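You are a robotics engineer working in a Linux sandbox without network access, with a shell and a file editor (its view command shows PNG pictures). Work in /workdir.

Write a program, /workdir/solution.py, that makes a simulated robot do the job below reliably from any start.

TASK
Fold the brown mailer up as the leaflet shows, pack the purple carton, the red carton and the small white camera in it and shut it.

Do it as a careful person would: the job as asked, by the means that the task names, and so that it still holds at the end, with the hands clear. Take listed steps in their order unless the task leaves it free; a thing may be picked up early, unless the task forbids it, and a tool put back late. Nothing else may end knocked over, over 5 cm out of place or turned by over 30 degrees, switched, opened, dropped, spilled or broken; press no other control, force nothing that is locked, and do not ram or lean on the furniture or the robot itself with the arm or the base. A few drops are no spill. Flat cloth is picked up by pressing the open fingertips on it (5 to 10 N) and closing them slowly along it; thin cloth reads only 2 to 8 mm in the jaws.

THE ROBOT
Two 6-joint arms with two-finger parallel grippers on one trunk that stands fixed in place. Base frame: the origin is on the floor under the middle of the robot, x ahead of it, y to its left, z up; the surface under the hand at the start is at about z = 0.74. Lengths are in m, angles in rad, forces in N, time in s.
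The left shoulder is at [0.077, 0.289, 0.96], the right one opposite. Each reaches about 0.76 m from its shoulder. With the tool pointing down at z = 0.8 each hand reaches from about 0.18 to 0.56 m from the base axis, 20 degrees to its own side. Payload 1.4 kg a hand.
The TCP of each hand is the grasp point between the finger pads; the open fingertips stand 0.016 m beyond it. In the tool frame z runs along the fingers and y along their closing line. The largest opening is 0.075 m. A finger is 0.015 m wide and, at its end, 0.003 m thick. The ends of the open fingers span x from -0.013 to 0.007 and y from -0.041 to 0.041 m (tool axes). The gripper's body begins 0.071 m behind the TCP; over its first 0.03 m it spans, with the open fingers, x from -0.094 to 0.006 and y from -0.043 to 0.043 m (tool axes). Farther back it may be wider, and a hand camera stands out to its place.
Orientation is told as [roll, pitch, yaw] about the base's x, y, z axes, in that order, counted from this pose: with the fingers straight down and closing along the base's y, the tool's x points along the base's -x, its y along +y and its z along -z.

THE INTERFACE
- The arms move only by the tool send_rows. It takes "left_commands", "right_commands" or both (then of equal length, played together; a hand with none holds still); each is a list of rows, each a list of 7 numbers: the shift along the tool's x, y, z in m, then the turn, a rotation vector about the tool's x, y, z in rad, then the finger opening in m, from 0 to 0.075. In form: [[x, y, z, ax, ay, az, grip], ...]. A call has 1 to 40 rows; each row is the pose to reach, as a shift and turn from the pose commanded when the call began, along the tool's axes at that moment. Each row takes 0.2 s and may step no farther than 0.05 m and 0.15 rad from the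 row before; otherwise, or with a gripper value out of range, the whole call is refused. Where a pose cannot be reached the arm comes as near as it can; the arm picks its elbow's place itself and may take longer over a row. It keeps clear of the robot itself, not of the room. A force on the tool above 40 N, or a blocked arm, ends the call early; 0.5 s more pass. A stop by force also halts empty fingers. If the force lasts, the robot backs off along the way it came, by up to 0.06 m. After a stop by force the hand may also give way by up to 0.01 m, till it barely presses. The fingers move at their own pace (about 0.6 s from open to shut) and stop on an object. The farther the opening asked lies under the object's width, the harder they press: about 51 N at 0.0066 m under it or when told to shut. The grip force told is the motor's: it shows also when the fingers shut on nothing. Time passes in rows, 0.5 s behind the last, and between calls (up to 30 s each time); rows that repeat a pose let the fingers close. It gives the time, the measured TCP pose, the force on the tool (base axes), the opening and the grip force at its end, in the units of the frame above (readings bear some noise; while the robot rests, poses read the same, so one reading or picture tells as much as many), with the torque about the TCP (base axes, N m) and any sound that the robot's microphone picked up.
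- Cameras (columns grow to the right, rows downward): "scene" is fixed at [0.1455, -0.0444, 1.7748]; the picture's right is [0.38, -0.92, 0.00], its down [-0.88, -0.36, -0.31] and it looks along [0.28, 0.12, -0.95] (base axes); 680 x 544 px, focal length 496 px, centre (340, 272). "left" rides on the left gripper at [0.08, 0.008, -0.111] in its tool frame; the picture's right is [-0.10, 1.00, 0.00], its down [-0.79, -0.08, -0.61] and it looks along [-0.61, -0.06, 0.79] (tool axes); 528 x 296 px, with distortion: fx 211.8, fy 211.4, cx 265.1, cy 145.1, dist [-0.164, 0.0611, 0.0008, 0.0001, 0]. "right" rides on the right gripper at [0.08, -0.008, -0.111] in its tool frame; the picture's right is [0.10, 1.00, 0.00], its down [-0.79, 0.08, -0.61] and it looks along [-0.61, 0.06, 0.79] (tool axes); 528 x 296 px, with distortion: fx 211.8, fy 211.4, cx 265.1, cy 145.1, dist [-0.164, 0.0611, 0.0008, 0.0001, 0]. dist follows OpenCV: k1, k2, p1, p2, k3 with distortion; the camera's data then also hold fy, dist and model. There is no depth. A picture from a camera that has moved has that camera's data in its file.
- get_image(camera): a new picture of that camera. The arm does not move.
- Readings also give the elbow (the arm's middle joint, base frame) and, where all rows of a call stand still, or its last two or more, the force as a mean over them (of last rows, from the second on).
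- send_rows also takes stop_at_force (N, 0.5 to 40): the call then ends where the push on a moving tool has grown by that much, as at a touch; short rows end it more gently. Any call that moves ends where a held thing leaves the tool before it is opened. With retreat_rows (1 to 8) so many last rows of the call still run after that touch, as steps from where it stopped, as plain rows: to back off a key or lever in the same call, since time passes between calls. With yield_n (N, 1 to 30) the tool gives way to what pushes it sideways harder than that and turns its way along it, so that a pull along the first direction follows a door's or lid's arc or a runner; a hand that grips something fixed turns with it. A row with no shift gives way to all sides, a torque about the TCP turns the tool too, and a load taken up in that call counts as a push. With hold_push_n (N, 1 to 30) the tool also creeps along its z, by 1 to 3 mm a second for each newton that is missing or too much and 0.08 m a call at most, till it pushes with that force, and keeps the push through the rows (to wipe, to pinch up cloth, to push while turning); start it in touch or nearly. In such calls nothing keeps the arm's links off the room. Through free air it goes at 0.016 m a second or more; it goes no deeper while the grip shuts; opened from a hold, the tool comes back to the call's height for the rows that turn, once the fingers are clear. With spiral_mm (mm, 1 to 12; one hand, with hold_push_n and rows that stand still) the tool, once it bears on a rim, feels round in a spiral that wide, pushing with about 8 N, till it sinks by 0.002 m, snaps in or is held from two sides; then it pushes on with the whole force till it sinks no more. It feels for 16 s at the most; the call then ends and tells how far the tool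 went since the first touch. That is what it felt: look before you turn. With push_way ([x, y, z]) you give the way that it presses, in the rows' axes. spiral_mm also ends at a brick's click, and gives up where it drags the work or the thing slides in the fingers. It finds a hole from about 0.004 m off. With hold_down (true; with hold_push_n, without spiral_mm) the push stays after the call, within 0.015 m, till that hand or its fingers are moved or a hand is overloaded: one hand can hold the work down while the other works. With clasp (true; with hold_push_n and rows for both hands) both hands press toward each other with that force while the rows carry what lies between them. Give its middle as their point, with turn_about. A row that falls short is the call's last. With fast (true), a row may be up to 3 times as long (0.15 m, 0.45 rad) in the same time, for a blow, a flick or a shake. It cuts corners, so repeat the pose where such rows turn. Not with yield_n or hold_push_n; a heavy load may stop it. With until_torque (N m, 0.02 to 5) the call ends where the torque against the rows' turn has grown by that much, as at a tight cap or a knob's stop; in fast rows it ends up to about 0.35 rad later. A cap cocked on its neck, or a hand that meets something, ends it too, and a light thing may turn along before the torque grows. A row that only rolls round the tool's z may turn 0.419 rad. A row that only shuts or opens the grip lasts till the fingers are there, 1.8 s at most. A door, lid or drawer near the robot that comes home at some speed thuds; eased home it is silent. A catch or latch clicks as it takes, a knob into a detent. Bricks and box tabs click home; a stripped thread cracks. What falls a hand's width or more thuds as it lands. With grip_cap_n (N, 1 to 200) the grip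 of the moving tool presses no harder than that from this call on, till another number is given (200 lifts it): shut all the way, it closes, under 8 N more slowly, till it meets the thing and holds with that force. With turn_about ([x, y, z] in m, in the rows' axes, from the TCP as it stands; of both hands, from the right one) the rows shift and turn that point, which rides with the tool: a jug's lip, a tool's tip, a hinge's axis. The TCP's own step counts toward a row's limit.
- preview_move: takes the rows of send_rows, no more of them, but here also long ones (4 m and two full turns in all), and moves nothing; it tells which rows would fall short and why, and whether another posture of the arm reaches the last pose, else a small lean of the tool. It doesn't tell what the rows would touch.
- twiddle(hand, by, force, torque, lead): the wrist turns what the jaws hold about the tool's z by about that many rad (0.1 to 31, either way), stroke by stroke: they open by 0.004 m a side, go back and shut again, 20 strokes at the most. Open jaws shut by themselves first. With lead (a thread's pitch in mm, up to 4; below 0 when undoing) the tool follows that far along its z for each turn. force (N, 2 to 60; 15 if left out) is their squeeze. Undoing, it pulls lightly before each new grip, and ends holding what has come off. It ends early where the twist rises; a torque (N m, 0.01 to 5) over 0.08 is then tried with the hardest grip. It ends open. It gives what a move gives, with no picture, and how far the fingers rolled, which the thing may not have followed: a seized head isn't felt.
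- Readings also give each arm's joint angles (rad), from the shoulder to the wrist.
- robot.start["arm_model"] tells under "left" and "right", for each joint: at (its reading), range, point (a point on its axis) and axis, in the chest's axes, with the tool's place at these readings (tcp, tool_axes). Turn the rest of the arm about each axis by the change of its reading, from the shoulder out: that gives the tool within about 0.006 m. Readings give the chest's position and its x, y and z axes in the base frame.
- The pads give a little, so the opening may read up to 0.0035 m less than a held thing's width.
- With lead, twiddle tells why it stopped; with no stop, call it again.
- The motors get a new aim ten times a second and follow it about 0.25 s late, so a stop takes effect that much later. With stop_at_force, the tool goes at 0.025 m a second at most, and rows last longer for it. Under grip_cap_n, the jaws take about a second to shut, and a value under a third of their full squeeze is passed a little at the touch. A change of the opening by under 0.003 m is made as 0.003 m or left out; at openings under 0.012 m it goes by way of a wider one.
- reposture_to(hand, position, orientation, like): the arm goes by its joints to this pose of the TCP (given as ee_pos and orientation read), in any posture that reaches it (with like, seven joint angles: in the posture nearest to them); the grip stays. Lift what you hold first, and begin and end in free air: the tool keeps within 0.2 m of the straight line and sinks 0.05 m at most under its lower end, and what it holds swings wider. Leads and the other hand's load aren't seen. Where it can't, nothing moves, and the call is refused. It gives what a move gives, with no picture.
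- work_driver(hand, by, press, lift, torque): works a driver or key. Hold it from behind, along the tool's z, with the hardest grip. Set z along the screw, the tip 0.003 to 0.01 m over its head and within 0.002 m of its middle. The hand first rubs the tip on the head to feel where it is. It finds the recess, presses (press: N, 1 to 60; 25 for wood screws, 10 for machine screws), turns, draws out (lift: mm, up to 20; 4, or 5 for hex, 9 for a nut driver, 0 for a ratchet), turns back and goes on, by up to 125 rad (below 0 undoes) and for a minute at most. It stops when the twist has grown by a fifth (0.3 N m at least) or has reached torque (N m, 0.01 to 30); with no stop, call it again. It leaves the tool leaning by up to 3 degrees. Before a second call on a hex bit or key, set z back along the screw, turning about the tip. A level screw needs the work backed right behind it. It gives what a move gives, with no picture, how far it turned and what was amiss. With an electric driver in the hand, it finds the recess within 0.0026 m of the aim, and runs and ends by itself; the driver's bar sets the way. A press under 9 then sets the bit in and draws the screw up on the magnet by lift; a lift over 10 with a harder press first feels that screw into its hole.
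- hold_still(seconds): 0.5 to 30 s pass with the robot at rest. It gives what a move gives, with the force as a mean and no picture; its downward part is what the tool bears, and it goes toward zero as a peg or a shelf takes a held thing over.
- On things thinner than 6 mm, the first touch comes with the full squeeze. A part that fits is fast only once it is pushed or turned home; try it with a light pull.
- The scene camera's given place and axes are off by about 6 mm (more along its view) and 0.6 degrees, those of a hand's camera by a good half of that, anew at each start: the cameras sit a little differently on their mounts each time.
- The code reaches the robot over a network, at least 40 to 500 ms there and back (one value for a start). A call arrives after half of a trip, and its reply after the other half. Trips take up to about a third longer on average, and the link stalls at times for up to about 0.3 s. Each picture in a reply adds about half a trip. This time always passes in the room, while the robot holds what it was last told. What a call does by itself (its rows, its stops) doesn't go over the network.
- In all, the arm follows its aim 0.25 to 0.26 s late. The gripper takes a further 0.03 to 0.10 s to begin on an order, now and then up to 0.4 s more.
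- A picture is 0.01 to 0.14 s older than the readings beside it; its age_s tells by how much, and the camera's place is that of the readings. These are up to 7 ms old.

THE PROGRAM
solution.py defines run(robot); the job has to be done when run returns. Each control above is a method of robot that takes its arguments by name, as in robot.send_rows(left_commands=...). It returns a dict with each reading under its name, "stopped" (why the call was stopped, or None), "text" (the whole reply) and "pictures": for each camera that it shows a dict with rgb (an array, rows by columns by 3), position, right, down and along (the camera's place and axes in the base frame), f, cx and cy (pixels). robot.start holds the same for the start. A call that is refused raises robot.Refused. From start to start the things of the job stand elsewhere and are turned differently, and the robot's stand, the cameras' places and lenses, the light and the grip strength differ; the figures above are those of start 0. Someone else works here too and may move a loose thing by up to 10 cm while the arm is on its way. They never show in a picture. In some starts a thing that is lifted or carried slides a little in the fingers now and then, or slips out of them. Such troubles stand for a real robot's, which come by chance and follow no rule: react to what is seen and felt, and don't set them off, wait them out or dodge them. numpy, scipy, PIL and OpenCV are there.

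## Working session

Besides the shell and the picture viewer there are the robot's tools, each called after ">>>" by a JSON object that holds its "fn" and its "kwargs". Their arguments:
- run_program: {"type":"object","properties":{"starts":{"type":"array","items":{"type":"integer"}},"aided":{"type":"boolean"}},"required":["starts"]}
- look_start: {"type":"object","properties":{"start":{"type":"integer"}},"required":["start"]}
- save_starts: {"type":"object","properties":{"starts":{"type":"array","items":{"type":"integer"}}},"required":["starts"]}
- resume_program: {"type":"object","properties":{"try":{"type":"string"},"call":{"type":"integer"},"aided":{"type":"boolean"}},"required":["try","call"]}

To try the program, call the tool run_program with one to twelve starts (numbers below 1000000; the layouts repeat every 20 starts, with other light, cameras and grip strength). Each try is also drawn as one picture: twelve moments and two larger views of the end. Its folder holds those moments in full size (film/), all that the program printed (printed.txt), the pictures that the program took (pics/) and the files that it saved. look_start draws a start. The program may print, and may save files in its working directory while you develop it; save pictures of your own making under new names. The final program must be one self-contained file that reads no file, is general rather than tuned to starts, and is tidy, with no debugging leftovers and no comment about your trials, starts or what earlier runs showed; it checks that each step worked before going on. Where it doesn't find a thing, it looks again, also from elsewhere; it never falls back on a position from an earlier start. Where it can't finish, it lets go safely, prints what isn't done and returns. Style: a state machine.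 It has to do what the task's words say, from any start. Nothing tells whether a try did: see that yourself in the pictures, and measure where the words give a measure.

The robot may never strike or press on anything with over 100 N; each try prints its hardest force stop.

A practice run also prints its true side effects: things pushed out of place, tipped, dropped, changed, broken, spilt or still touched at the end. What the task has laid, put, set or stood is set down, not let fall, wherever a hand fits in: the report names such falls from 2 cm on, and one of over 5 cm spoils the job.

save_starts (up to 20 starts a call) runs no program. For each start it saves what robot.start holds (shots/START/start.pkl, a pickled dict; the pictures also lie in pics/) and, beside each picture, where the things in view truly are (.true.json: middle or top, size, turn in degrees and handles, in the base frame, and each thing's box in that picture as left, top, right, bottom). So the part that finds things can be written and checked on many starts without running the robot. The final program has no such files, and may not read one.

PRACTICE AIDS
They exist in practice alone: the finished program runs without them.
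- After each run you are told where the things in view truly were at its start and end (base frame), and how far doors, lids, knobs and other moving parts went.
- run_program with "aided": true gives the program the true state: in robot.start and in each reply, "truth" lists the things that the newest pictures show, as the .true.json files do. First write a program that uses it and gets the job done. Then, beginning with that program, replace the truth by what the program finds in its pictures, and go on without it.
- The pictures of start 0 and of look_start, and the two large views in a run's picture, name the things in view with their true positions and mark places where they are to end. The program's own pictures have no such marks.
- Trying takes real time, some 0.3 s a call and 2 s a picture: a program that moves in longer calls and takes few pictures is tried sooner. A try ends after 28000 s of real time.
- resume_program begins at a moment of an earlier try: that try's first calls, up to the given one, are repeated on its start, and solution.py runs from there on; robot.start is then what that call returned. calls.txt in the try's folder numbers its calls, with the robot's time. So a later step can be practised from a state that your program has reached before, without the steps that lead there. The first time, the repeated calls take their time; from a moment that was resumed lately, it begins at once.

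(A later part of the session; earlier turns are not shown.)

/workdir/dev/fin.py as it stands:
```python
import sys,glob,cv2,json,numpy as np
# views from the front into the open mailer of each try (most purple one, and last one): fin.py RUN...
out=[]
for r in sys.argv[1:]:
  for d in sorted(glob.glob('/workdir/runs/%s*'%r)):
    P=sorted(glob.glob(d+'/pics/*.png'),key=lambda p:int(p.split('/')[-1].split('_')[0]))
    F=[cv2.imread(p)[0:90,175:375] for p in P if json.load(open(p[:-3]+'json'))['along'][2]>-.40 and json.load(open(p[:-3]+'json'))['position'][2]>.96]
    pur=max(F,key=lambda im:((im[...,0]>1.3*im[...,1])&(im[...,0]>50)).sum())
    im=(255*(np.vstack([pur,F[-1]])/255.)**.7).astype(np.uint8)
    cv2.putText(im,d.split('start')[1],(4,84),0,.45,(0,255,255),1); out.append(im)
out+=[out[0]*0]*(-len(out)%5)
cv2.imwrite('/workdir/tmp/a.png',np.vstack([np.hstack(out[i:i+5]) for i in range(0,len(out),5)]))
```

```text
truly, at the end (base frame, m): brown mailer right wall top middle [0.395, -0.112, 0.813], turned to 89.8 degrees (shut 90.0, open 0.0); brown mailer left wall top middle [0.404, 0.088, 0.813], turned to 87.7 degrees (shut 90.0, open 0.0); brown mailer right front ear middle [0.361, -0.111, 0.776], turned to 89.6 degrees (shut 90.0, open 0.0); brown mailer right outer wall middle [0.395, -0.115, 0.777], turned to 89.6 degrees (shut 90.0, open 0.0); brown mailer right lid wing middle [0.396, -0.103, 0.784], turned to 92.7 degrees (shut 90.0, open 0.0); brown mailer right inner wall middle [0.395, -0.108, 0.778], turned to 89.6 degrees (shut 90.0, open 0.0); brown mailer left outer wall middle [0.404, 0.091, 0.777], turned to 89.6 degrees (shut 90.0, open 0.0); brown mailer left lid wing middle [0.405, 0.078, 0.784], turned to 92.9 degrees (shut 90.0,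 open 0.0); brown mailer left inner wall middle [0.404, 0.084, 0.778], turned to 91.7 degrees (shut 90.0, open 0.0); brown mailer lid middle [0.4, -0.012, 0.81], turned to 91.2 degrees (shut 90.0, open 0.0); brown mailer front wall middle [0.338, -0.009, 0.777], turned to 89.3 degrees (shut 90.0, open 0.0); brown mailer tuck flap middle [0.341, -0.009, 0.776], turned to 88.5 degrees (shut 90.0, open 0.0); folded red t-shirt middle [0.353, -0.308, 0.771], turned -89.0 degrees; travel bottle middle [0.495, -0.22, 0.782], turned -115.0 degrees; folded yellow t-shirt middle [0.351, -0.305, 0.75], turned -91.0 degrees; brown mailer back wall middle [0.46, -0.015, 0.777], turned to 91.0 degrees (shut 90.0, open 0.0)
truly, parts that move: brown mailer left outer wall turns from 90 (shut) to 0 (open) degrees: 0 at the start, -0.4 to 90.5 on the way, 89.6 at the end; brown mailer left front ear turns from 90 (shut) to 0 (open) degrees: -0 at the start, -11.4 to 164.1 on the way, 89.6 at the end; brown mailer left wall top turns from 90 (shut) to 0 (open) degrees: 0 at the start, -0.6 to 90.9 on the way, 87.7 at the end; brown mailer left inner wall turns from 90 (shut) to 0 (open) degrees: 0 at the start, 0 to 112.4 on the way, 91.7 at the end; brown mailer front wall turns from 90 (shut) to 0 (open) degrees: 0 at the start, 0 to 140.5 on the way, 89.3 at the end; brown mailer left back ear turns from 90 (shut) to 0 (open) degrees: 0 at the start, 0 to 172 on the way, 89.7 at the end; brown mailer back wall turns from 90 (shut) to 0 (open) degrees: -0 at the start, -0 to 92.2 on the way, 91 at the end; brown mailer right wall top turns from 90 (shut) to 0 (open) degrees: 0 at the start, -1.5 to 97.9 on the way, 89.8 at the end
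The mailer is folded up, packed and shut.

start 3011: the program ran to its end; ended at 785 s after 467 calls; force stops 0; side effects: none; picture: runs/111_start3011/film.png
truly, at the start (base frame, m): brown mailer middle [0.369, 0.002, 0.741], turned -92.0 degrees; purple carton middle [0.495, -0.225, 0.748], turned -86.0 degrees; brown mailer inside top [0.373, 0.002, 0.743], turned -92.0 degrees; red carton middle [0.634, -0.232, 0.748], turned -119.0 degrees; small white camera middle [0.483, 0.225, 0.754], turned -85.0 degrees; brown mailer right inner wall middle [0.362, -0.214, 0.741], turned to 0.0 degrees (shut 90.0, open 0.0); brown mailer right wall top middle [0.363, -0.176, 0.741], turned to 0.0 degrees (shut 90.0, open 0.0); brown mailer right outer wall middle [0.364, -0.137, 0.741], turned to 0.0 degrees (shut 90.0, open 0.0); brown mailer right front ear middle [0.269, -0.122, 0.741], turned to -0.0 degrees (shut 90.0, open 0.0); brown mailer left front ear middle [0.277, 0.133, 0.741], turned to -0.0 degrees (shut 90.0, open 0.0); travel bottle middle [0.495, -0.32, 0.782], turned -115.0 degrees; folded red t-shirt middle [0.353, -0.408, 0.771], turned -89.0 degrees; brown mailer right back ear middle [0.46, -0.129, 0.741], turned to 0.0 degrees (shut 90.0, open 0.0); brown mailer front wall middle [0.272, 0.005, 0.741], turned to 0.0 degrees (shut 90.0, open 0.0); folded yellow t-shirt middle [0.351, -0.405, 0.75], turned -91.0 degrees; brown mailer left outer wall middle [0.373, 0.141, 0.741], turned to 0.0 degrees (shut 90.0, open 0.0)
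truly, at the end (base frame, m): brown mailer right wall top middle [0.405, -0.108, 0.813], turned to 89.5 degrees (shut 90.0, open 0.0); brown mailer left wall top middle [0.415, 0.092, 0.813], turned to 89.4 degrees (shut 90.0, open 0.0); brown mailer right front ear middle [0.37, -0.106, 0.776], turned to 89.6 degrees (shut 90.0, open 0.0); brown mailer right outer wall middle [0.404, -0.111, 0.777], turned to 89.6 degrees (shut 90.0, open 0.0); brown mailer right lid wing middle [0.406, -0.098, 0.784], turned to 93.6 degrees (shut 90.0, open 0.0); brown mailer right inner wall middle [0.405, -0.104, 0.778], turned to 90.0 degrees (shut 90.0, open 0.0); brown mailer left outer wall middle [0.415, 0.096, 0.777], turned to 89.6 degrees (shut 90.0, open 0.0); brown mailer left lid wing middle [0.416, 0.084, 0.784], turned to 90.0 degrees (shut 90.0, open 0.0); brown mailer left inner wall middle [0.415, 0.088, 0.778], turned to 90.1 degrees (shut 90.0, open 0.0); brown mailer lid middle [0.41, -0.008, 0.81], turned to 91.2 degrees (shut 90.0, open 0.0); brown mailer front wall middle [0.348, -0.005, 0.777], turned to 89.4 degrees (shut 90.0, open 0.0); brown mailer tuck flap middle [0.351, -0.005, 0.776], turned to 88.4 degrees (shut 90.0, open 0.0); brown mailer back wall middle [0.471, -0.011, 0.777], turned to 91.0 degrees (shut 90.0, open 0.0); travel bottle middle [0.495, -0.32, 0.782], turned -115.0 degrees; teal t-shirt middle [0.374, 0.393, 0.775], its own corners (two of the hem, then the upper outer ends) [[0.367, 0.466, 0.746], [0.351, 0.438, 0.745], [0.39, 0.334, 0.748], [0.334, 0.489, 0.745]], the middle of its top edge [0.39, 0.442, 0.788], 20% lying open; folded red t-shirt middle [0.353, -0.408, 0.771], turned -89.0 degrees
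truly, parts that move: brown mailer right inner wall turns from 90 (shut) to 0 (open) degrees: 0 at the start, 0 to 110.7 on the way, 90 at the end; brown mailer right wall top turns from 90 (shut) to 0 (open) degrees: 0 at the start, -0.9 to 91.9 on the way, 89.5 at the end; brown mailer right outer wall turns from 90 (shut) to 0 (open) degrees: 0 at the start, -2.9 to 90.5 on the way, 89.6 at the end; brown mailer right front ear turns from 90 (shut) to 0 (open) degrees: -0 at the start, -7.5 to 164.1 on the way, 89.6 at the end; brown mailer left front ear turns from 90 (shut) to 0 (open) degrees: -0 at the start, -7.5 to 163.9 on the way, 89.5 at the end; brown mailer right back ear turns from 90 (shut) to 0 (open) degrees: 0 at the start, 0 to 172 on the way, 89.6 at the end; brown mailer front wall turns from 90 (shut) to 0 (open) degrees: 0 at the start, 0 to 138.6 on the way, 89.4 at the end; brown mailer left outer wall turns from 90 (shut) to 0 (open) degrees: 0 at the start, -0.3 to 90.4 on the way, 89.6 at the end
The mailer is folded up, packed and shut.

start 3014: the program ran to its end; ended at 763 s after 516 calls; force stops 0; side effects: none; picture: runs/111_start3014/film.png
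truly, at the start (base frame, m): brown mailer middle [0.259, 0.011, 0.741], turned -88.0 degrees; purple carton middle [0.479, -0.221, 0.748], turned -106.0 degrees; brown mailer inside top [0.263, 0.011, 0.743], turned -88.0 degrees; red carton middle [0.624, -0.238, 0.748], turned -109.0 degrees; small white camera middle [0.429, 0.212, 0.754], turned -75.0 degrees; brown mailer right back ear middle [0.359, -0.113, 0.741], turned to 0.0 degrees (shut 90.0, open 0.0); brown mailer right wall top middle [0.265, -0.167, 0.741], turned to 0.0 degrees (shut 90.0, open 0.0); brown mailer right inner wall middle [0.266, -0.205, 0.741], turned to 0.0 degrees (shut 90.0, open 0.0); brown mailer right outer wall middle [0.263, -0.128, 0.741], turned to 0.0 degrees (shut 90.0, open 0.0); brown mailer left outer wall middle [0.254, 0.15, 0.741], turned to 0.0 degrees (shut 90.0, open 0.0); brown mailer back wall middle [0.356, 0.014, 0.741], turned to -0.0 degrees (shut 90.0, open 0.0); brown mailer front wall middle [0.162, 0.007, 0.741], turned to 0.0 degrees (shut 90.0, open 0.0); travel bottle middle [0.445, -0.32, 0.782], turned -115.0 degrees; brown mailer left back ear middle [0.35, 0.142, 0.741], turned to 0.0 degrees (shut 90.0, open 0.0); brown mailer left front ear middle [0.158, 0.135, 0.741], turned to -0.0 degrees (shut 90.0, open 0.0); brown mailer right lid wing middle [0.455, -0.101, 0.741], turned to 0.0 degrees (shut 90.0, open 0.0)
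truly, at the end (base frame, m): brown mailer right wall top middle [0.38, -0.105, 0.813], turned to 89.8 degrees (shut 90.0, open 0.0); brown mailer left wall top middle [0.393, 0.095, 0.812], turned to 90.6 degrees (shut 90.0, open 0.0); brown mailer right front ear middle [0.346, -0.102, 0.776], turned to 89.6 degrees (shut 90.0, open 0.0); brown mailer right outer wall middle [0.38, -0.108, 0.777], turned to 89.6 degrees (shut 90.0, open 0.0); brown mailer right lid wing middle [0.382, -0.096, 0.784], turned to 91.7 degrees (shut 90.0, open 0.0); brown mailer right inner wall middle [0.381, -0.101, 0.778], turned to 89.7 degrees (shut 90.0, open 0.0); brown mailer left lid wing middle [0.393, 0.088, 0.784], turned to 89.2 degrees (shut 90.0, open 0.0); brown mailer left outer wall middle [0.393, 0.099, 0.777], turned to 89.6 degrees (shut 90.0, open 0.0); brown mailer left inner wall middle [0.393, 0.092, 0.777], turned to 88.9 degrees (shut 90.0, open 0.0); brown mailer lid middle [0.387, -0.005, 0.81], turned to 91.2 degrees (shut 90.0, open 0.0); brown mailer front wall middle [0.325, -0.001, 0.777], turned to 89.3 degrees (shut 90.0, open 0.0); brown mailer tuck flap middle [0.328, -0.001, 0.776], turned to 88.5 degrees (shut 90.0, open 0.0); brown mailer back wall middle [0.447, -0.008, 0.777], turned to 91.1 degrees (shut 90.0, open 0.0); travel bottle middle [0.445, -0.32, 0.782], turned -115.0 degrees; travel bottle middle [0.503, -0.32, 0.782], turned -90.0 degrees; teal t-shirt middle [0.324, 0.393, 0.775], its own corners (two of the hem, then the upper outer ends) [[0.317, 0.466, 0.746], [0.301, 0.438, 0.745], [0.34, 0.334, 0.748], [0.284, 0.489, 0.745]], the middle of its top edge [0.34, 0.442, 0.788], 20% lying open
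truly, parts that move: brown mailer right back ear turns from 90 (shut) to 0 (open) degrees: 0 at the start, 0 to 172 on the way, 89.6 at the end; brown mailer right wall top turns from 90 (shut) to 0 (open) degrees: 0 at the start, -2.5 to 92.8 on the way, 89.8 at the end; brown mailer right inner wall turns from 90 (shut) to 0 (open) degrees: 0 at the start, 0 to 114.3 on the way, 89.7 at the end; brown mailer right outer wall turns from 90 (shut) to 0 (open) degrees: 0 at the start, -3.5 to 90.5 on the way, 89.6 at the end; brown mailer left outer wall turns from 90 (shut) to 0 (open) degrees: 0 at the start, 0 to 90.4 on the way, 89.6 at the end; brown mailer back wall turns from 90 (shut) to 0 (open) degrees: -0 at the start, -0 to 92.2 on the way, 91.1 at the end; brown mailer front wall turns from 90 (shut) to 0 (open) degrees: 0 at the start, 0 to 136.2 on the way, 89.3 at the end; brown mailer left back ear turns from 90 (shut) to 0 (open) degrees: 0 at the start, 0 to 172 on the way, 89.6 at the end
While trying to pick up a thing that is to be packed: a thing has slipped out of the fingers.
The mailer is folded up, packed and shut.

start 3016: the program ran to its end; ended at 853 s after 504 calls; force stops 0; side effects: none; picture: runs/111_start3016/film.png
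truly, at the start (base frame, m): brown mailer middle [0.357, 0.079, 0.741], turned -91.0 degrees; purple carton middle [0.481, -0.14, 0.748], turned -76.0 degrees; brown mailer inside top [0.361, 0.079, 0.743], turned -91.0 degrees; red carton middle [0.599, -0.141, 0.748], turned -76.0 degrees; small white camera middle [0.5, 0.323, 0.754], turned -99.0 degrees; brown mailer left outer wall middle [0.36, 0.218, 0.741], turned to 0.0 degrees (shut 90.0, open 0.0); brown mailer left wall top middle [0.361, 0.257, 0.741], turned to 0.0 degrees (shut 90.0, open 0.0); brown mailer left front ear middle [0.265, 0.209, 0.741], turned to -0.0 degrees (shut 90.0, open 0.0); brown mailer left back ear middle [0.456, 0.204, 0.741], turned to 0.0 degrees (shut 90.0, open 0.0); brown mailer left inner wall middle [0.362, 0.295, 0.741], turned to 0.0 degrees (shut 90.0, open 0.0); folded red t-shirt middle [0.303, -0.308, 0.771], turned -89.0 degrees; brown mailer front wall middle [0.26, 0.082, 0.741], turned to 0.0 degrees (shut 90.0, open 0.0); brown mailer back wall middle [0.454, 0.077, 0.741], turned to -0.0 degrees (shut 90.0, open 0.0); folded yellow t-shirt middle [0.301, -0.305, 0.75], turned -91.0 degrees; travel bottle middle [0.445, -0.336, 0.782], turned -90.0 degrees; brown mailer left lid wing middle [0.553, 0.193, 0.741], turned to 0.0 degrees (shut 90.0, open 0.0)
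truly, at the end (base frame, m): brown mailer right wall top middle [0.396, -0.099, 0.813], turned to 89.3 degrees (shut 90.0, open 0.0); brown mailer left wall top middle [0.406, 0.101, 0.813], turned to 88.4 degrees (shut 90.0, open 0.0); brown mailer right front ear middle [0.361, -0.097, 0.776], turned to 89.6 degrees (shut 90.0, open 0.0); brown mailer right outer wall middle [0.395, -0.103, 0.777], turned to 89.6 degrees (shut 90.0, open 0.0); brown mailer right lid wing middle [0.397, -0.089, 0.784], turned to 93.5 degrees (shut 90.0, open 0.0); brown mailer right inner wall middle [0.396, -0.095, 0.778], turned to 90.1 degrees (shut 90.0, open 0.0); brown mailer left outer wall middle [0.406, 0.104, 0.777], turned to 89.6 degrees (shut 90.0, open 0.0); brown mailer left lid wing middle [0.407, 0.091, 0.784], turned to 92.9 degrees (shut 90.0, open 0.0); brown mailer left inner wall middle [0.406, 0.097, 0.778], turned to 91.0 degrees (shut 90.0, open 0.0); travel bottle middle [0.445, -0.22, 0.782], turned -115.0 degrees; brown mailer lid middle [0.401, 0.001, 0.81], turned to 91.2 degrees (shut 90.0, open 0.0); brown mailer front wall middle [0.339, 0.004, 0.777], turned to 89.3 degrees (shut 90.0, open 0.0); brown mailer tuck flap middle [0.342, 0.004, 0.776], turned to 88.5 degrees (shut 90.0, open 0.0); travel bottle middle [0.445, -0.278, 0.782], turned -65.0 degrees; travel bottle middle [0.503, -0.22, 0.782], turned -90.0 degrees; folded red t-shirt middle [0.303, -0.308, 0.771], turned -89.0 degrees
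truly, parts that move: brown mailer left outer wall turns from 90 (shut) to 0 (open) degrees: 0 at the start, -0.8 to 90.5 on the way, 89.6 at the end; brown mailer left wall top turns from 90 (shut) to 0 (open) degrees: 0 at the start, -0.6 to 91.8 on the way, 88.4 at the end; brown mailer left front ear turns from 90 (shut) to 0 (open) degrees: -0 at the start, -8.4 to 165.1 on the way, 89.6 at the end; brown mailer left back ear turns from 90 (shut) to 0 (open) degrees: 0 at the start, 0 to 172 on the way, 89.6 at the end; brown mailer left inner wall turns from 90 (shut) to 0 (open) degrees: 0 at the start, 0 to 116.4 on the way, 91 at the end; brown mailer front wall turns from 90 (shut) to 0 (open) degrees: 0 at the start, 0 to 139.1 on the way, 89.3 at the end; brown mailer back wall turns from 90 (shut) to 0 (open) degrees: -0 at the start, -0 to 92.2 on the way, 91 at the end; brown mailer left lid wing turns from 90 (shut) to 0 (open) degrees: 0 at the start, -2.2 to 172 on the way, 92.9 at the end
The mailer is folded up, packed and shut.

start 3017: the program ran to its end; ended at 827 s after 521 calls; force stops 0; side effects: none; picture: runs/111_start3017/film.png
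truly, at the start (base frame, m): brown mailer middle [0.34, 0.06, 0.741], turned -99.0 degrees; purple carton middle [0.474, -0.17, 0.748], turned -87.0 degrees; brown mailer inside top [0.344, 0.059, 0.743], turned -99.0 degrees; red carton middle [0.587, -0.169, 0.748], turned -86.0 degrees; small white camera middle [0.489, 0.29, 0.754], turned -110.0 degrees; brown mailer left outer wall middle [0.362, 0.197, 0.741], turned to 0.0 degrees (shut 90.0, open 0.0); brown mailer left wall top middle [0.368, 0.235, 0.741], turned to 0.0 degrees (shut 90.0, open 0.0); brown mailer left front ear middle [0.266, 0.201, 0.741], turned to -0.0 degrees (shut 90.0, open 0.0); brown mailer left inner wall middle [0.374, 0.273, 0.741], turned to 0.0 degrees (shut 90.0, open 0.0); brown mailer left back ear middle [0.455, 0.17, 0.741], turned to 0.0 degrees (shut 90.0, open 0.0); brown mailer front wall middle [0.244, 0.075, 0.741], turned to 0.0 degrees (shut 90.0, open 0.0); brown mailer right wall top middle [0.311, -0.116, 0.741], turned to 0.0 degrees (shut 90.0, open 0.0); brown mailer right inner wall middle [0.305, -0.154, 0.741], turned to 0.0 degrees (shut 90.0, open 0.0); brown mailer right outer wall middle [0.318, -0.078, 0.741], turned to 0.0 degrees (shut 90.0, open 0.0); brown mailer back wall middle [0.436, 0.044, 0.741], turned to -0.0 degrees (shut 90.0, open 0.0); brown mailer right front ear middle [0.225, -0.051, 0.741], turned to -0.0 degrees (shut 90.0, open 0.0)
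truly, at the end (base frame, m): brown mailer right wall top middle [0.396, -0.092, 0.813], turned to 89.1 degrees (shut 90.0, open 0.0); brown mailer left wall top middle [0.403, 0.108, 0.813], turned to 89.0 degrees (shut 90.0, open 0.0); brown mailer right front ear middle [0.362, -0.091, 0.776], turned to 89.5 degrees (shut 90.0, open 0.0); brown mailer right outer wall middle [0.396, -0.095, 0.777], turned to 89.6 degrees (shut 90.0, open 0.0); brown mailer right lid wing middle [0.397, -0.082, 0.784], turned to 93.8 degrees (shut 90.0, open 0.0); brown mailer left outer wall middle [0.403, 0.112, 0.777], turned to 89.6 degrees (shut 90.0, open 0.0); brown mailer left lid wing middle [0.404, 0.1, 0.784], turned to 89.9 degrees (shut 90.0, open 0.0); brown mailer right inner wall middle [0.396, -0.088, 0.778], turned to 90.3 degrees (shut 90.0, open 0.0); brown mailer left inner wall middle [0.403, 0.104, 0.778], turned to 90.4 degrees (shut 90.0, open 0.0); brown mailer lid middle [0.4, 0.008, 0.81], turned to 91.1 degrees (shut 90.0, open 0.0); brown mailer front wall middle [0.337, 0.01, 0.777], turned to 89.3 degrees (shut 90.0, open 0.0); brown mailer tuck flap middle [0.34, 0.01, 0.776], turned to 88.5 degrees (shut 90.0, open 0.0); travel bottle middle [0.445, -0.27, 0.782], turned -115.0 degrees; brown mailer back wall middle [0.46, 0.006, 0.777], turned to 91.1 degrees (shut 90.0, open 0.0); travel bottle middle [0.503, -0.27, 0.782], turned -90.0 degrees; travel bottle middle [0.445, -0.328, 0.782], turned -65.0 degrees
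truly, parts that move: brown mailer left outer wall turns from 90 (shut) to 0 (open) degrees: 0 at the start, -0.3 to 90.5 on the way, 89.6 at the end; brown mailer left wall top turns from 90 (shut) to 0 (open) degrees: 0 at the start, -0.9 to 91.7 on the way, 89 at the end; brown mailer left front ear turns from 90 (shut) to 0 (open) degrees: -0 at the start, -7.5 to 164.9 on the way, 89.6 at the end; brown mailer left inner wall turns from 90 (shut) to 0 (open) degrees: 0 at the start, 0 to 111.5 on the way, 90.4 at the end; brown mailer left back ear turns from 90 (shut) to 0 (open) degrees: 0 at the start, 0 to 172 on the way, 89.7 at the end; brown mailer front wall turns from 90 (shut) to 0 (open) degrees: 0 at the start, 0 to 138.6 on the way, 89.3 at the end; brown mailer right wall top turns from 90 (shut) to 0 (open) degrees: 0 at the start, -0.9 to 97.8 on the way, 89.1 at the end; brown mailer right inner wall turns from 90 (shut) to 0 (open) degrees: 0 at the start, 0 to 103.7 on the way, 90.3 at the end
The mailer is folded up, packed and shut.

start 3003: the program ran to its end; ended at 840 s after 520 calls; force stops 0; side effects: none; picture: runs/111_start3003/film.png
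truly, at the start (base frame, m): brown mailer middle [0.386, 0.123, 0.741], turned -92.0 degrees; purple carton middle [0.508, -0.096, 0.748], turned -94.0 degrees; brown mailer inside top [0.39, 0.123, 0.743], turned -92.0 degrees; red carton middle [0.643, -0.092, 0.748], turned -97.0 degrees; small white camera middle [0.534, 0.343, 0.754], turned -89.0 degrees; brown mailer left front ear middle [0.295, 0.254, 0.741], turned to -0.0 degrees (shut 90.0, open 0.0); brown mailer right inner wall middle [0.378, -0.093, 0.741], turned to 0.0 degrees (shut 90.0, open 0.0); brown mailer right wall top middle [0.38, -0.055, 0.741], turned to 0.0 degrees (shut 90.0, open 0.0); brown mailer left outer wall middle [0.391, 0.262, 0.741], turned to 0.0 degrees (shut 90.0, open 0.0); brown mailer right outer wall middle [0.381, -0.016, 0.741], turned to 0.0 degrees (shut 90.0, open 0.0); brown mailer right front ear middle [0.286, -0.001, 0.741], turned to -0.0 degrees (shut 90.0, open 0.0); brown mailer left wall top middle [0.392, 0.301, 0.741], turned to 0.0 degrees (shut 90.0, open 0.0); brown mailer front wall middle [0.289, 0.126, 0.741], turned to 0.0 degrees (shut 90.0, open 0.0); folded red t-shirt middle [0.353, -0.258, 0.771], turned -89.0 degrees; brown mailer left inner wall middle [0.394, 0.339, 0.741], turned to 0.0 degrees (shut 90.0, open 0.0); travel bottle middle [0.495, -0.17, 0.782], turned -115.0 degrees
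truly, at the end (base frame, m): brown mailer right wall top middle [0.405, -0.099, 0.813], turned to 89.3 degrees (shut 90.0, open 0.0); brown mailer left wall top middle [0.408, 0.101, 0.813], turned to 75.4 degrees (shut 90.0, open 0.0); brown mailer right outer wall middle [0.405, -0.103, 0.777], turned to 89.6 degrees (shut 90.0, open 0.0); brown mailer right lid wing middle [0.406, -0.09, 0.784], turned to 91.6 degrees (shut 90.0, open 0.0); brown mailer right inner wall middle [0.405, -0.096, 0.778], turned to 90.1 degrees (shut 90.0, open 0.0); brown mailer left outer wall middle [0.408, 0.104, 0.777], turned to 89.8 degrees (shut 90.0, open 0.0); brown mailer left inner wall middle [0.408, 0.097, 0.779], turned to 103.8 degrees (shut 90.0, open 0.0); folded red t-shirt middle [0.353, -0.258, 0.771], turned -89.0 degrees; folded yellow t-shirt middle [0.351, -0.255, 0.75], turned -91.0 degrees; brown mailer lid middle [0.407, 0.001, 0.81], turned to 91.2 degrees (shut 90.0, open 0.0); travel bottle middle [0.495, -0.17, 0.782], turned -115.0 degrees; brown mailer front wall middle [0.344, 0.002, 0.777], turned to 89.4 degrees (shut 90.0, open 0.0); brown mailer tuck flap middle [0.347, 0.002, 0.776], turned to 88.4 degrees (shut 90.0, open 0.0); travel bottle middle [0.495, -0.228, 0.782], turned -65.0 degrees; brown mailer back wall middle [0.467, 0.0, 0.777], turned to 91.0 degrees (shut 90.0, open 0.0); travel bottle middle [0.495, -0.286, 0.782], turned -90.0 degrees
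truly, parts that move: brown mailer left front ear turns from 90 (shut) to 0 (open) degrees: -0 at the start, -11.8 to 164.5 on the way, 89.6 at the end; brown mailer right inner wall turns from 90 (shut) to 0 (open) degrees: 0 at the start, 0 to 107.5 on the way, 90.1 at the end; brown mailer right wall top turns from 90 (shut) to 0 (open) degrees: 0 at the start, -2.6 to 98 on the way, 89.3 at the end; brown mailer left outer wall turns from 90 (shut) to 0 (open) degrees: 0 at the start, -0.3 to 90.5 on the way, 89.8 at the end; brown mailer right outer wall turns from 90 (shut) to 0 (open) degrees: 0 at the start, 0 to 90.4 on the way, 89.6 at the end; brown mailer right front ear turns from 90 (shut) to 0 (open) degrees: -0 at the start, -11.8 to 164.5 on the way, 89.6 at the end; brown mailer left wall top turns from 90 (shut) to 0 (open) degrees: 0 at the start, -1.8 to 87.5 on the way, 75.4 at the end; brown mailer front wall turns from 90 (shut) to 0 (open) degrees: 0 at the start, 0 to 140.7 on the way, 89.4 at the end
The mailer is folded up, packed and shut.

start 3009: the program ran to its end; ended at 899 s after 521 calls; force stops 0; side effects: none; picture: runs/111_start3009/film.png
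truly, at the start (base frame, m): brown mailer middle [0.437, -0.04, 0.741], turned -84.0 degrees; purple carton middle [0.578, -0.237, 0.748], turned -86.0 degrees; brown mailer inside top [0.441, -0.039, 0.743], turned -84.0 degrees; red carton middle [0.672, -0.231, 0.748], turned -88.0 degrees; small white camera middle [0.602, 0.203, 0.754], turned -58.0 degrees; brown mailer left front ear middle [0.329, 0.077, 0.741], turned to -0.0 degrees (shut 90.0, open 0.0); brown mailer left outer wall middle [0.423, 0.099, 0.741], turned to 0.0 degrees (shut 90.0, open 0.0); brown mailer left wall top middle [0.418, 0.137, 0.741], turned to 0.0 degrees (shut 90.0, open 0.0); brown mailer left inner wall middle [0.414, 0.175, 0.741], turned to 0.0 degrees (shut 90.0, open 0.0); brown mailer front wall middle [0.341, -0.05, 0.741], turned to 0.0 degrees (shut 90.0, open 0.0); brown mailer right front ear middle [0.356, -0.177, 0.741], turned to -0.0 degrees (shut 90.0, open 0.0); brown mailer left back ear middle [0.519, 0.098, 0.741], turned to 0.0 degrees (shut 90.0, open 0.0); brown mailer right outer wall middle [0.452, -0.178, 0.741], turned to 0.0 degrees (shut 90.0, open 0.0); brown mailer right wall top middle [0.456, -0.216, 0.741], turned to 0.0 degrees (shut 90.0, open 0.0); brown mailer back wall middle [0.534, -0.029, 0.741], turned to -0.0 degrees (shut 90.0, open 0.0); brown mailer right inner wall middle [0.46, -0.254, 0.741], turned to 0.0 degrees (shut 90.0, open 0.0)
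truly, at the end (base frame, m): brown mailer middle [0.404, -0.011, 0.741], turned -93.0 degrees; brown mailer right wall top middle [0.398, -0.111, 0.812], turned to 91.2 degrees (shut 90.0, open 0.0); brown mailer left wall top middle [0.41, 0.089, 0.813], turned to 88.9 degrees (shut 90.0, open 0.0); brown mailer right front ear middle [0.364, -0.109, 0.776], turned to 89.6 degrees (shut 90.0, open 0.0); brown mailer right outer wall middle [0.398, -0.115, 0.777], turned to 89.6 degrees (shut 90.0, open 0.0); brown mailer right lid wing middle [0.4, -0.102, 0.784], turned to 92.7 degrees (shut 90.0, open 0.0); brown mailer right inner wall middle [0.398, -0.108, 0.777], turned to 88.2 degrees (shut 90.0, open 0.0); brown mailer left outer wall middle [0.411, 0.092, 0.777], turned to 89.6 degrees (shut 90.0, open 0.0); brown mailer left lid wing middle [0.411, 0.081, 0.784], turned to 89.4 degrees (shut 90.0, open 0.0); brown mailer left inner wall middle [0.41, 0.085, 0.778], turned to 90.5 degrees (shut 90.0, open 0.0); brown mailer lid middle [0.405, -0.011, 0.81], turned to 91.2 degrees (shut 90.0, open 0.0); brown mailer front wall middle [0.342, -0.008, 0.777], turned to 89.3 degrees (shut 90.0, open 0.0); brown mailer tuck flap middle [0.345, -0.008, 0.776], turned to 88.5 degrees (shut 90.0, open 0.0); brown mailer back wall middle [0.465, -0.015, 0.777], turned to 91.0 degrees (shut 90.0, open 0.0); travel bottle middle [0.545, -0.32, 0.782], turned -115.0 degrees; folded red t-shirt middle [0.403, -0.408, 0.771], turned -89.0 degrees
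truly, parts that move: brown mailer left front ear turns from 90 (shut) to 0 (open) degrees: -0 at the start, -11.1 to 165.4 on the way, 89.5 at the end; brown mailer left outer wall turns from 90 (shut) to 0 (open) degrees: 0 at the start, 0 to 90.4 on the way, 89.6 at the end; brown mailer left wall top turns from 90 (shut) to 0 (open) degrees: 0 at the start, -1.4 to 98 on the way, 88.9 at the end; brown mailer left inner wall turns from 90 (shut) to 0 (open) degrees: 0 at the start, 0 to 109.7 on the way, 90.5 at the end; brown mailer front wall turns from 90 (shut) to 0 (open) degrees: 0 at the start, 0 to 140.4 on the way, 89.3 at the end; brown mailer right front ear turns from 90 (shut) to 0 (open) degrees: -0 at the start, -11.1 to 164.9 on the way, 89.6 at the end; brown mailer left back ear turns from 90 (shut) to 0 (open) degrees: 0 at the start, 0 to 172 on the way, 89.6 at the end; brown mailer right outer wall turns from 90 (shut) to 0 (open) degrees: 0 at the start, -2.8 to 90.6 on the way, 89.6 at the end
The mailer is folded up, packed and shut.
```

```bash
cd /workdir; cp solution.py tmp/solution_111.py; python3 dev/fin.py 111; ls runs/111_start3003 runs/111_start3003/film; grep -n -i "click" runs/111_start3003/calls.txt | head -20; head -5 runs/111_start3003/calls.txt; grep -n "def lock_side" -B42 -A40 src/f_steps.py; grep -n "click" src/*.py
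```

```text
runs/111_start3003:
calls.txt
film
film.png
pics
printed.txt
solution.py

runs/111_start3003/film:
00_0s.png
01_38s.png
02_65s.png
03_106s.png
04_156s.png
05_201s.png
06_282s.png
07_355s.png
08_492s.png
09_679s.png
10_756s.png
11_840s.png
1 0.8 s reposture_to
2 1.6 s reposture_to
3 2.8 s send_rows
4 2.8 s get_image
5 3.1 s get_image
323-        """Raise a side flap by its edge till it stays up, and come round to its outer face."""
324-        flap = self.side_flap(hand)
325-        u = flap.crease[0]
326-
327-        def lift(angle, extra):
328-            outer = np.interp(angle, (10, 25, 50, 105), (0, 6, 16, 60))
329-            crease = np.array([u, 103.5, CARD / 2]) + 71 * flap.along(outer) + 7 * flap.along(outer + (angle - outer) / 3)
330-            return flap.contact(angle, 60, 0.5 + angle / 100 + extra, crease), flap.onward(angle)
331-
332-        self.get_under(hand, flap)
333-        self.drive(hand, lift, np.linspace(12, 105, 8))
334-        self.work(hand, [lift(angle, -1)[0] for angle in (80, 55)] + [((u, 245, z), (22, 15, 0), 45, 1) for z in (80, 112)], 0.14, grip_cap_n=200)
335-        self.work(hand, [((u, 243, 112), (22, 22, 0), opening) for opening in (20, 0)] + [((u, 240, 72), (22, 30, 0), 0)], 0.14)
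336-        outer = hand.side + " outer"
337-        _, angles, _ = fit_mailer([Evidence(self.arms.look(hand.side))], self.box, self.angles, [outer], 0)
338-        if angles[outer] < 12:
339-            raise Trouble(f"the {hand.side} side flap has not come up")
340-
341-    def roll_side(self, hand):
342-        """Roll a raised side flap over the ears: the inner fingertip folds, the outer one backs the outer wall."""
343-
344-        def way(step, extra=0.0):
345-            u, v, z, ahead, lead, opening, inward, down = (np.interp(step, range(len(ROLL)), column) for column in ROLL.T)
346-            push = -inward * OUT - down * UP
347-            return Way((u, v, z), (ahead, lead, 0), opening, -1, push + extra * unit(push)), unit(push)
348-
349-        if hand in self.creased:      # it has sprung back half way, and the outer finger has to stand it up again
350-            wide = [way(step)[0]._replace(opening=75).up(height) for step, height in ((1, 30), (1, 0), (2, 0), (3, -2), (4, -8))]
351-            self.work(hand, [*wide, way(8, 1)[0]], 0.08)
352-        else:
353-            self.work(hand, [way(step)[0] for step in range(4)], 0.08)
354-            for higher in (0, 4, 8):
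355-                self.work(hand, [way(step)[0].up(higher) for step in (4, 4.5, 5)], 0.05)
356-                if self.where(hand, -1)[1] < ROLL[5, 1] + 4:
357-                    break
358-                self.work(hand, [way(3.5)[0]], 0.08)
359-            self.drive(hand, way, np.arange(5.5, 8.1, 0.5), 0.05)
360-            self.creased.add(hand)
361-        self.angles.update({f"{hand.side} {panel}": angle for panel, angle in SPRUNG_BACK.items()})
362-        if self.where(hand, -1)[2] > ROLL[8, 2] + 8 or self.drive(hand, way, np.arange(8.5, 12.1, 0.5), 0.05) > 15:
363-            raise Trouble(f"the {hand.side} side wall does not roll over")
364-
365:    def lock_side(self, hand, force, lift):
366-        """Bring a rolled side's tabs over their slots with the jaws, and press them in with the palm. Returns whether they clicked.
367-
368-        A hand that holds the ears has to lift a little meanwhile, or the walls that it draws together jam the side.
369-        """
370-        holder, hold, frame = self.pinned
371-        eased = hold._replace(push=(0, 0, 0))
372-
373-        def press(way, rest=0):
374-            holding = [eased, eased.up(lift)] if lift and any(way.push) else [hold]
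375-            self.go({hand: [way], holder: holding}, 0.04, {hand: self.box, holder: frame}, rest=rest)
376-
377-        lead = 1
378-        for clear in (10, 9.3, 10.7, 8.6, 11.4, 9.6, 10.3, 7.5) if lift else (9, 8, 10, 7, 10.7, 6, 9.5, 11.4):
379-            if lift and abs(hand.width / MM - 10.4) > 1:        # the jaws do not make small corrections
380-                press(on_side(0, lead, 15), 1)
381-            press(on_side(0, lead), 2)
382-            lead = np.clip((clear - hand.width / MM) / 0.45, -8, 4)     # tilting the jaws narrows the gap between them
383-            press(on_side(0, lead))
384-            press(on_side(force, lead), 8)
385-            if self.arms.clicks:
386-                press(on_side(0, 0, 14), 2)
387-                press(on_side(26, 0, 14), 10)
388-                return True
389-        press(on_side(0, lead))
390-        return False
391-
392-    def let_go(self, pinned):
393-        """Open the jaws that hold a wall and draw them out upward."""
394-        hand = pinned.hand
395-        here = Way(self.where(hand), pinned.way.angles, 26)
396-        self.go({hand: [here._replace(opening=hand.width / MM, grip=0)]}, 0.1)
397-        self.go({hand: [here, here._replace(tip=(0, 98, 105), angles=(24, 0, 0))]}, 0.12, grip_cap_n=200)
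src/b_arms.py:102:        self.clicks = 0
src/b_arms.py:106:        self.clicks += str(reply.get("heard")).count("click")
src/f_steps.py:366:        """Bring a rolled side's tabs over their slots with the jaws, and press them in with the palm. Returns whether they clicked.
src/f_steps.py:385:            if self.arms.clicks:
src/i_job.py:240:        self.arms.clicks = 0
src/i_job.py:249:                raise Trouble(f"the tabs of the {self.worker.side} side do not click in")
```

View /workdir/tmp/a.png

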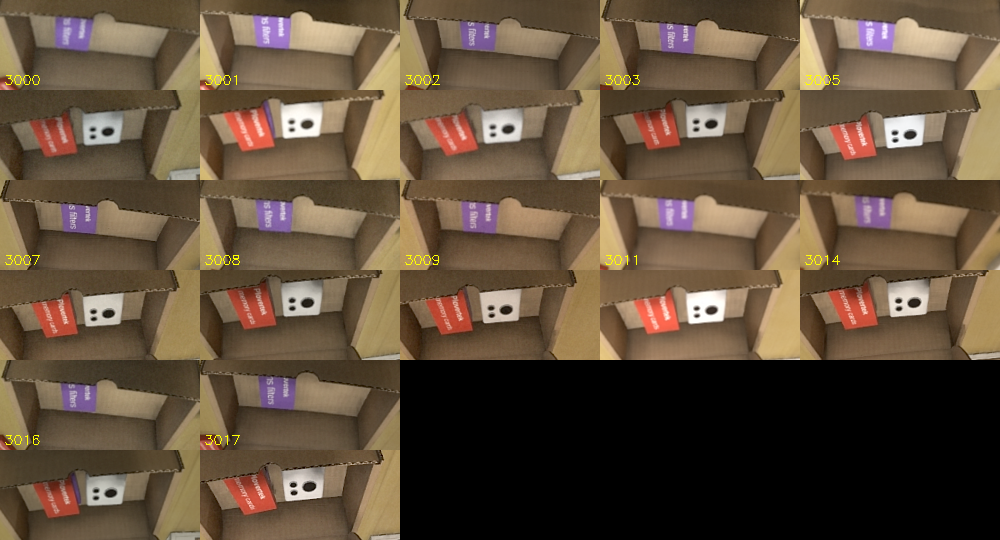

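View /workdir/runs/111_start3003/film.png

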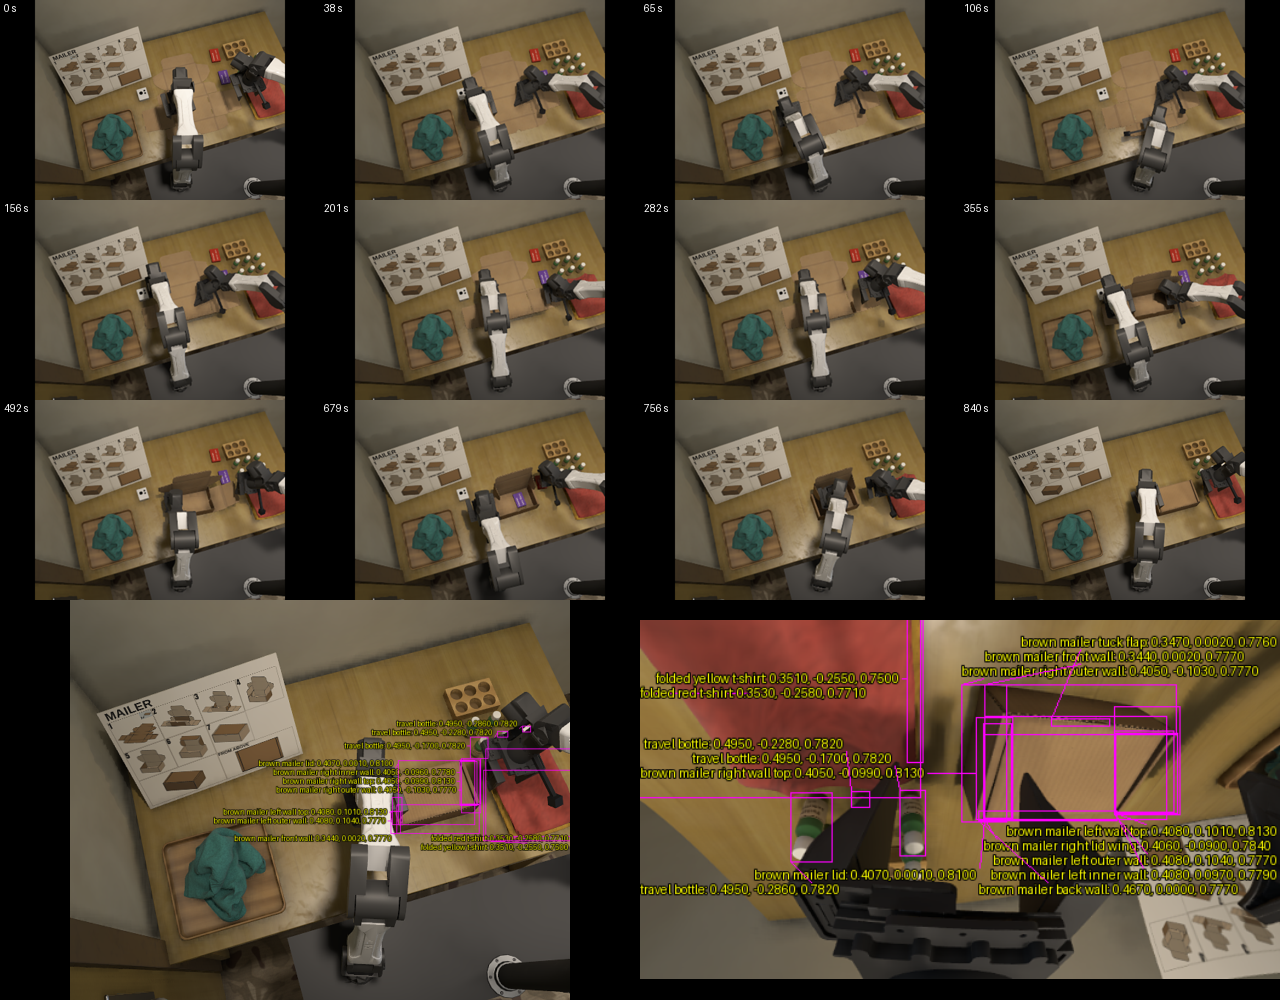

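```bash
cd /workdir; awk '$2>380 && $2<600' runs/111_start3003/calls.txt | awk '{printf "%s:%s:%s ", $1,$2,substr($4,1,1)} END{print ""}'; cat dev/mk.sh; ls dev; grep -h -i "click" runs/109_*/out.txt | cut -c1-260 | head -30; grep -n "def on_side" -A12 src/f_steps.py
```

```text
237:380.1:s 238:380.1:g 239:384.2:s 240:385.8:s 241:386.8:s 242:387.9:s 243:389.7:s 244:390.8:s 245:392.4:s 246:393.9:s 247:395.9:s 248:396.7:r 249:397.5:r 250:399.1:s 251:400.6:s 252:401.8:s 253:402.8:s 254:405.3:s 255:406.1:r 256:406.9:r 257:410.3:s 258:412.5:s 259:413.3:s 260:417.1:s 261:419.0:s 262:419.8:r 263:420.6:r 264:422.6:s 265:423.4:s 266:427.2:s 267:429.4:s 268:430.4:s 269:434.2:s 270:436.4:s 271:440.8:s 272:442.0:s 273:442.8:s 274:444.6:s 275:446.1:s 276:446.8:s 277:446.9:g 278:453.0:s 279:453.1:g 280:458.6:s 281:460.2:s 282:463.7:s 283:465.9:s 284:467.1:s 285:467.2:g 286:472.4:s 287:472.4:g 288:479.7:s 289:481.5:s 290:482.8:s 291:483.8:s 292:485.5:s 293:486.9:s 294:488.8:s 295:490.2:s 296:492.2:s 297:494.3:s 298:494.4:g 299:498.2:s 300:499.9:s 301:500.9:s 302:502.0:s 303:503.8:s 304:504.8:s 305:506.0:s 306:507.0:s 307:508.0:s 308:509.1:s 309:510.9:s 310:514.2:s 311:516.4:s 312:517.2:s 313:520.6:s 314:522.8:s 315:523.6:s 316:527.0:s 317:529.7:s 318:533.7:s 319:534.9:s 320:536.5:s 321:538.3:s 322:539.7:s 323:541.1:s 324:542.5:s 325:543.4:s 326:545.0:s 327:546.4:s 328:546.5:g 329:549.7:s 330:550.7:s 331:551.9:s 332:552.8:s 333:553.8:s 334:554.6:s 335:554.7:g 336:557.0:s 337:558.8:s 338:560.1:s 339:561.1:s 340:562.0:s 341:563.2:s 342:564.5:s 343:565.4:s 344:568.2:s 345:571.4:s 346:572.4:s 347:574.4:s 348:575.6:s 349:575.7:g 350:579.2:s 351:579.2:g 352:582.8:s 353:585.0:s 354:586.0:s 355:587.2:s 356:588.2:s 357:589.2:s 358:590.8:s 359:590.9:g 360:593.6:s 361:595.4:s 362:596.6:s 363:597.6:s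 364:598.6:s 365:599.8:s 
#!/bin/bash
# dev/mk.sh [-r RUNNUMBER CHECKPOINT] EXP...
cd /workdir; R=""
if [ "$1" = -r ]; then R=$(python3 -c "
import pickle,base64,glob,sys,zlib
f=glob.glob('runs/$2*/ck_$3.pkl')[0]; b=open(f,'rb').read()
print('import base64,zlib; RESUME=pickle.loads(zlib.decompress(base64.b64decode(%r)))'%base64.b64encode(zlib.compress(b)).decode()); print('resume try',f.split('/')[1],'call',pickle.loads(b)['n'],file=sys.stderr)"); shift 3; fi
(cat src/[a-y]_*.py dev/dbg.py; echo "$R"; cat $(for e in "$@"; do echo dev/$e.py; done)) > solution.py; python3 -m py_compile solution.py
c.sh
dbg.py
e1.py
e10.py
e11.py
e12.py
e13.py
e14.py
e15.py
e16.py
e17.py
e18.py
e19.py
e2.py
e20.py
e21.py
e22.py
e23.py
e24.py
e25.py
e26.py
e27.py
e28.py
e29.py
e3.py
e30.py
e31.py
e32.py
e33.py
e34.py
e35.py
e36.py
e37.py
e38.py
e39.py
e4.py
e40.py
e41.py
e5.py
e6.py
e7.py
e8.py
e9.py
ed.py
f.sh
fin.py
fitflat.py
g.sh
go.py
grasps.py
k.sh
k2.py
l.sh
layouts.py
ld.py
lib0.py
lib1.py
lk.py
loop.py
mailer.py
mk.sh
mont.py
p.sh
pk.py
pk2.py
q.sh
r1.py
r2.py
r3.py
r4.py
rep.py
s.sh
sag.py
st.py
th.py
top.py
v.sh
vb.py
vd.py
vis.py
vo.py
   heard click, click
   heard click, click
   heard click, click
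   heard click, click
   heard click, click
   heard click, click
   heard click, click
   heard click, click
   heard click, click
   heard click, click
   heard click, click
   heard click, click
   heard click, click
   heard click, click
   heard click, click
   heard click, click
   heard click, click
   heard click, click
   heard click, click
   heard click, click
   heard click, click
   heard click, click
   heard click, click
   heard click, click
74:def on_side(force, lead=0.0, opening=10.5):
75-    """The jaws astride a rolled side wall, with the palm pressing on it."""
76-    return Way((32, 99.6, 22), (42, lead, 0), opening, 0, (0, 0, -force), twist=(0, -62 * force, 0))
77-
78-
79-# Where the holding hand stands: on the flat mailer, between the ears of its side, and clear of the rising back wall.
80-PIN_FLAT, PIN_EARS, PIN_WALLS = Way((0, 15, 4), (0, 45, 0)), Way((18, 47, 4), (0, 22, 0)), Way((0, 20, 4), (14, 32, -90))
81-
82-
83-class Folder(Cell):
84-    def pin(self, hand, way, force=PRESS):
85-        """Hold the mailer's bottom down with the closed fingers; only then does the other hand let go of it."""
86-        before = self.pinned
```

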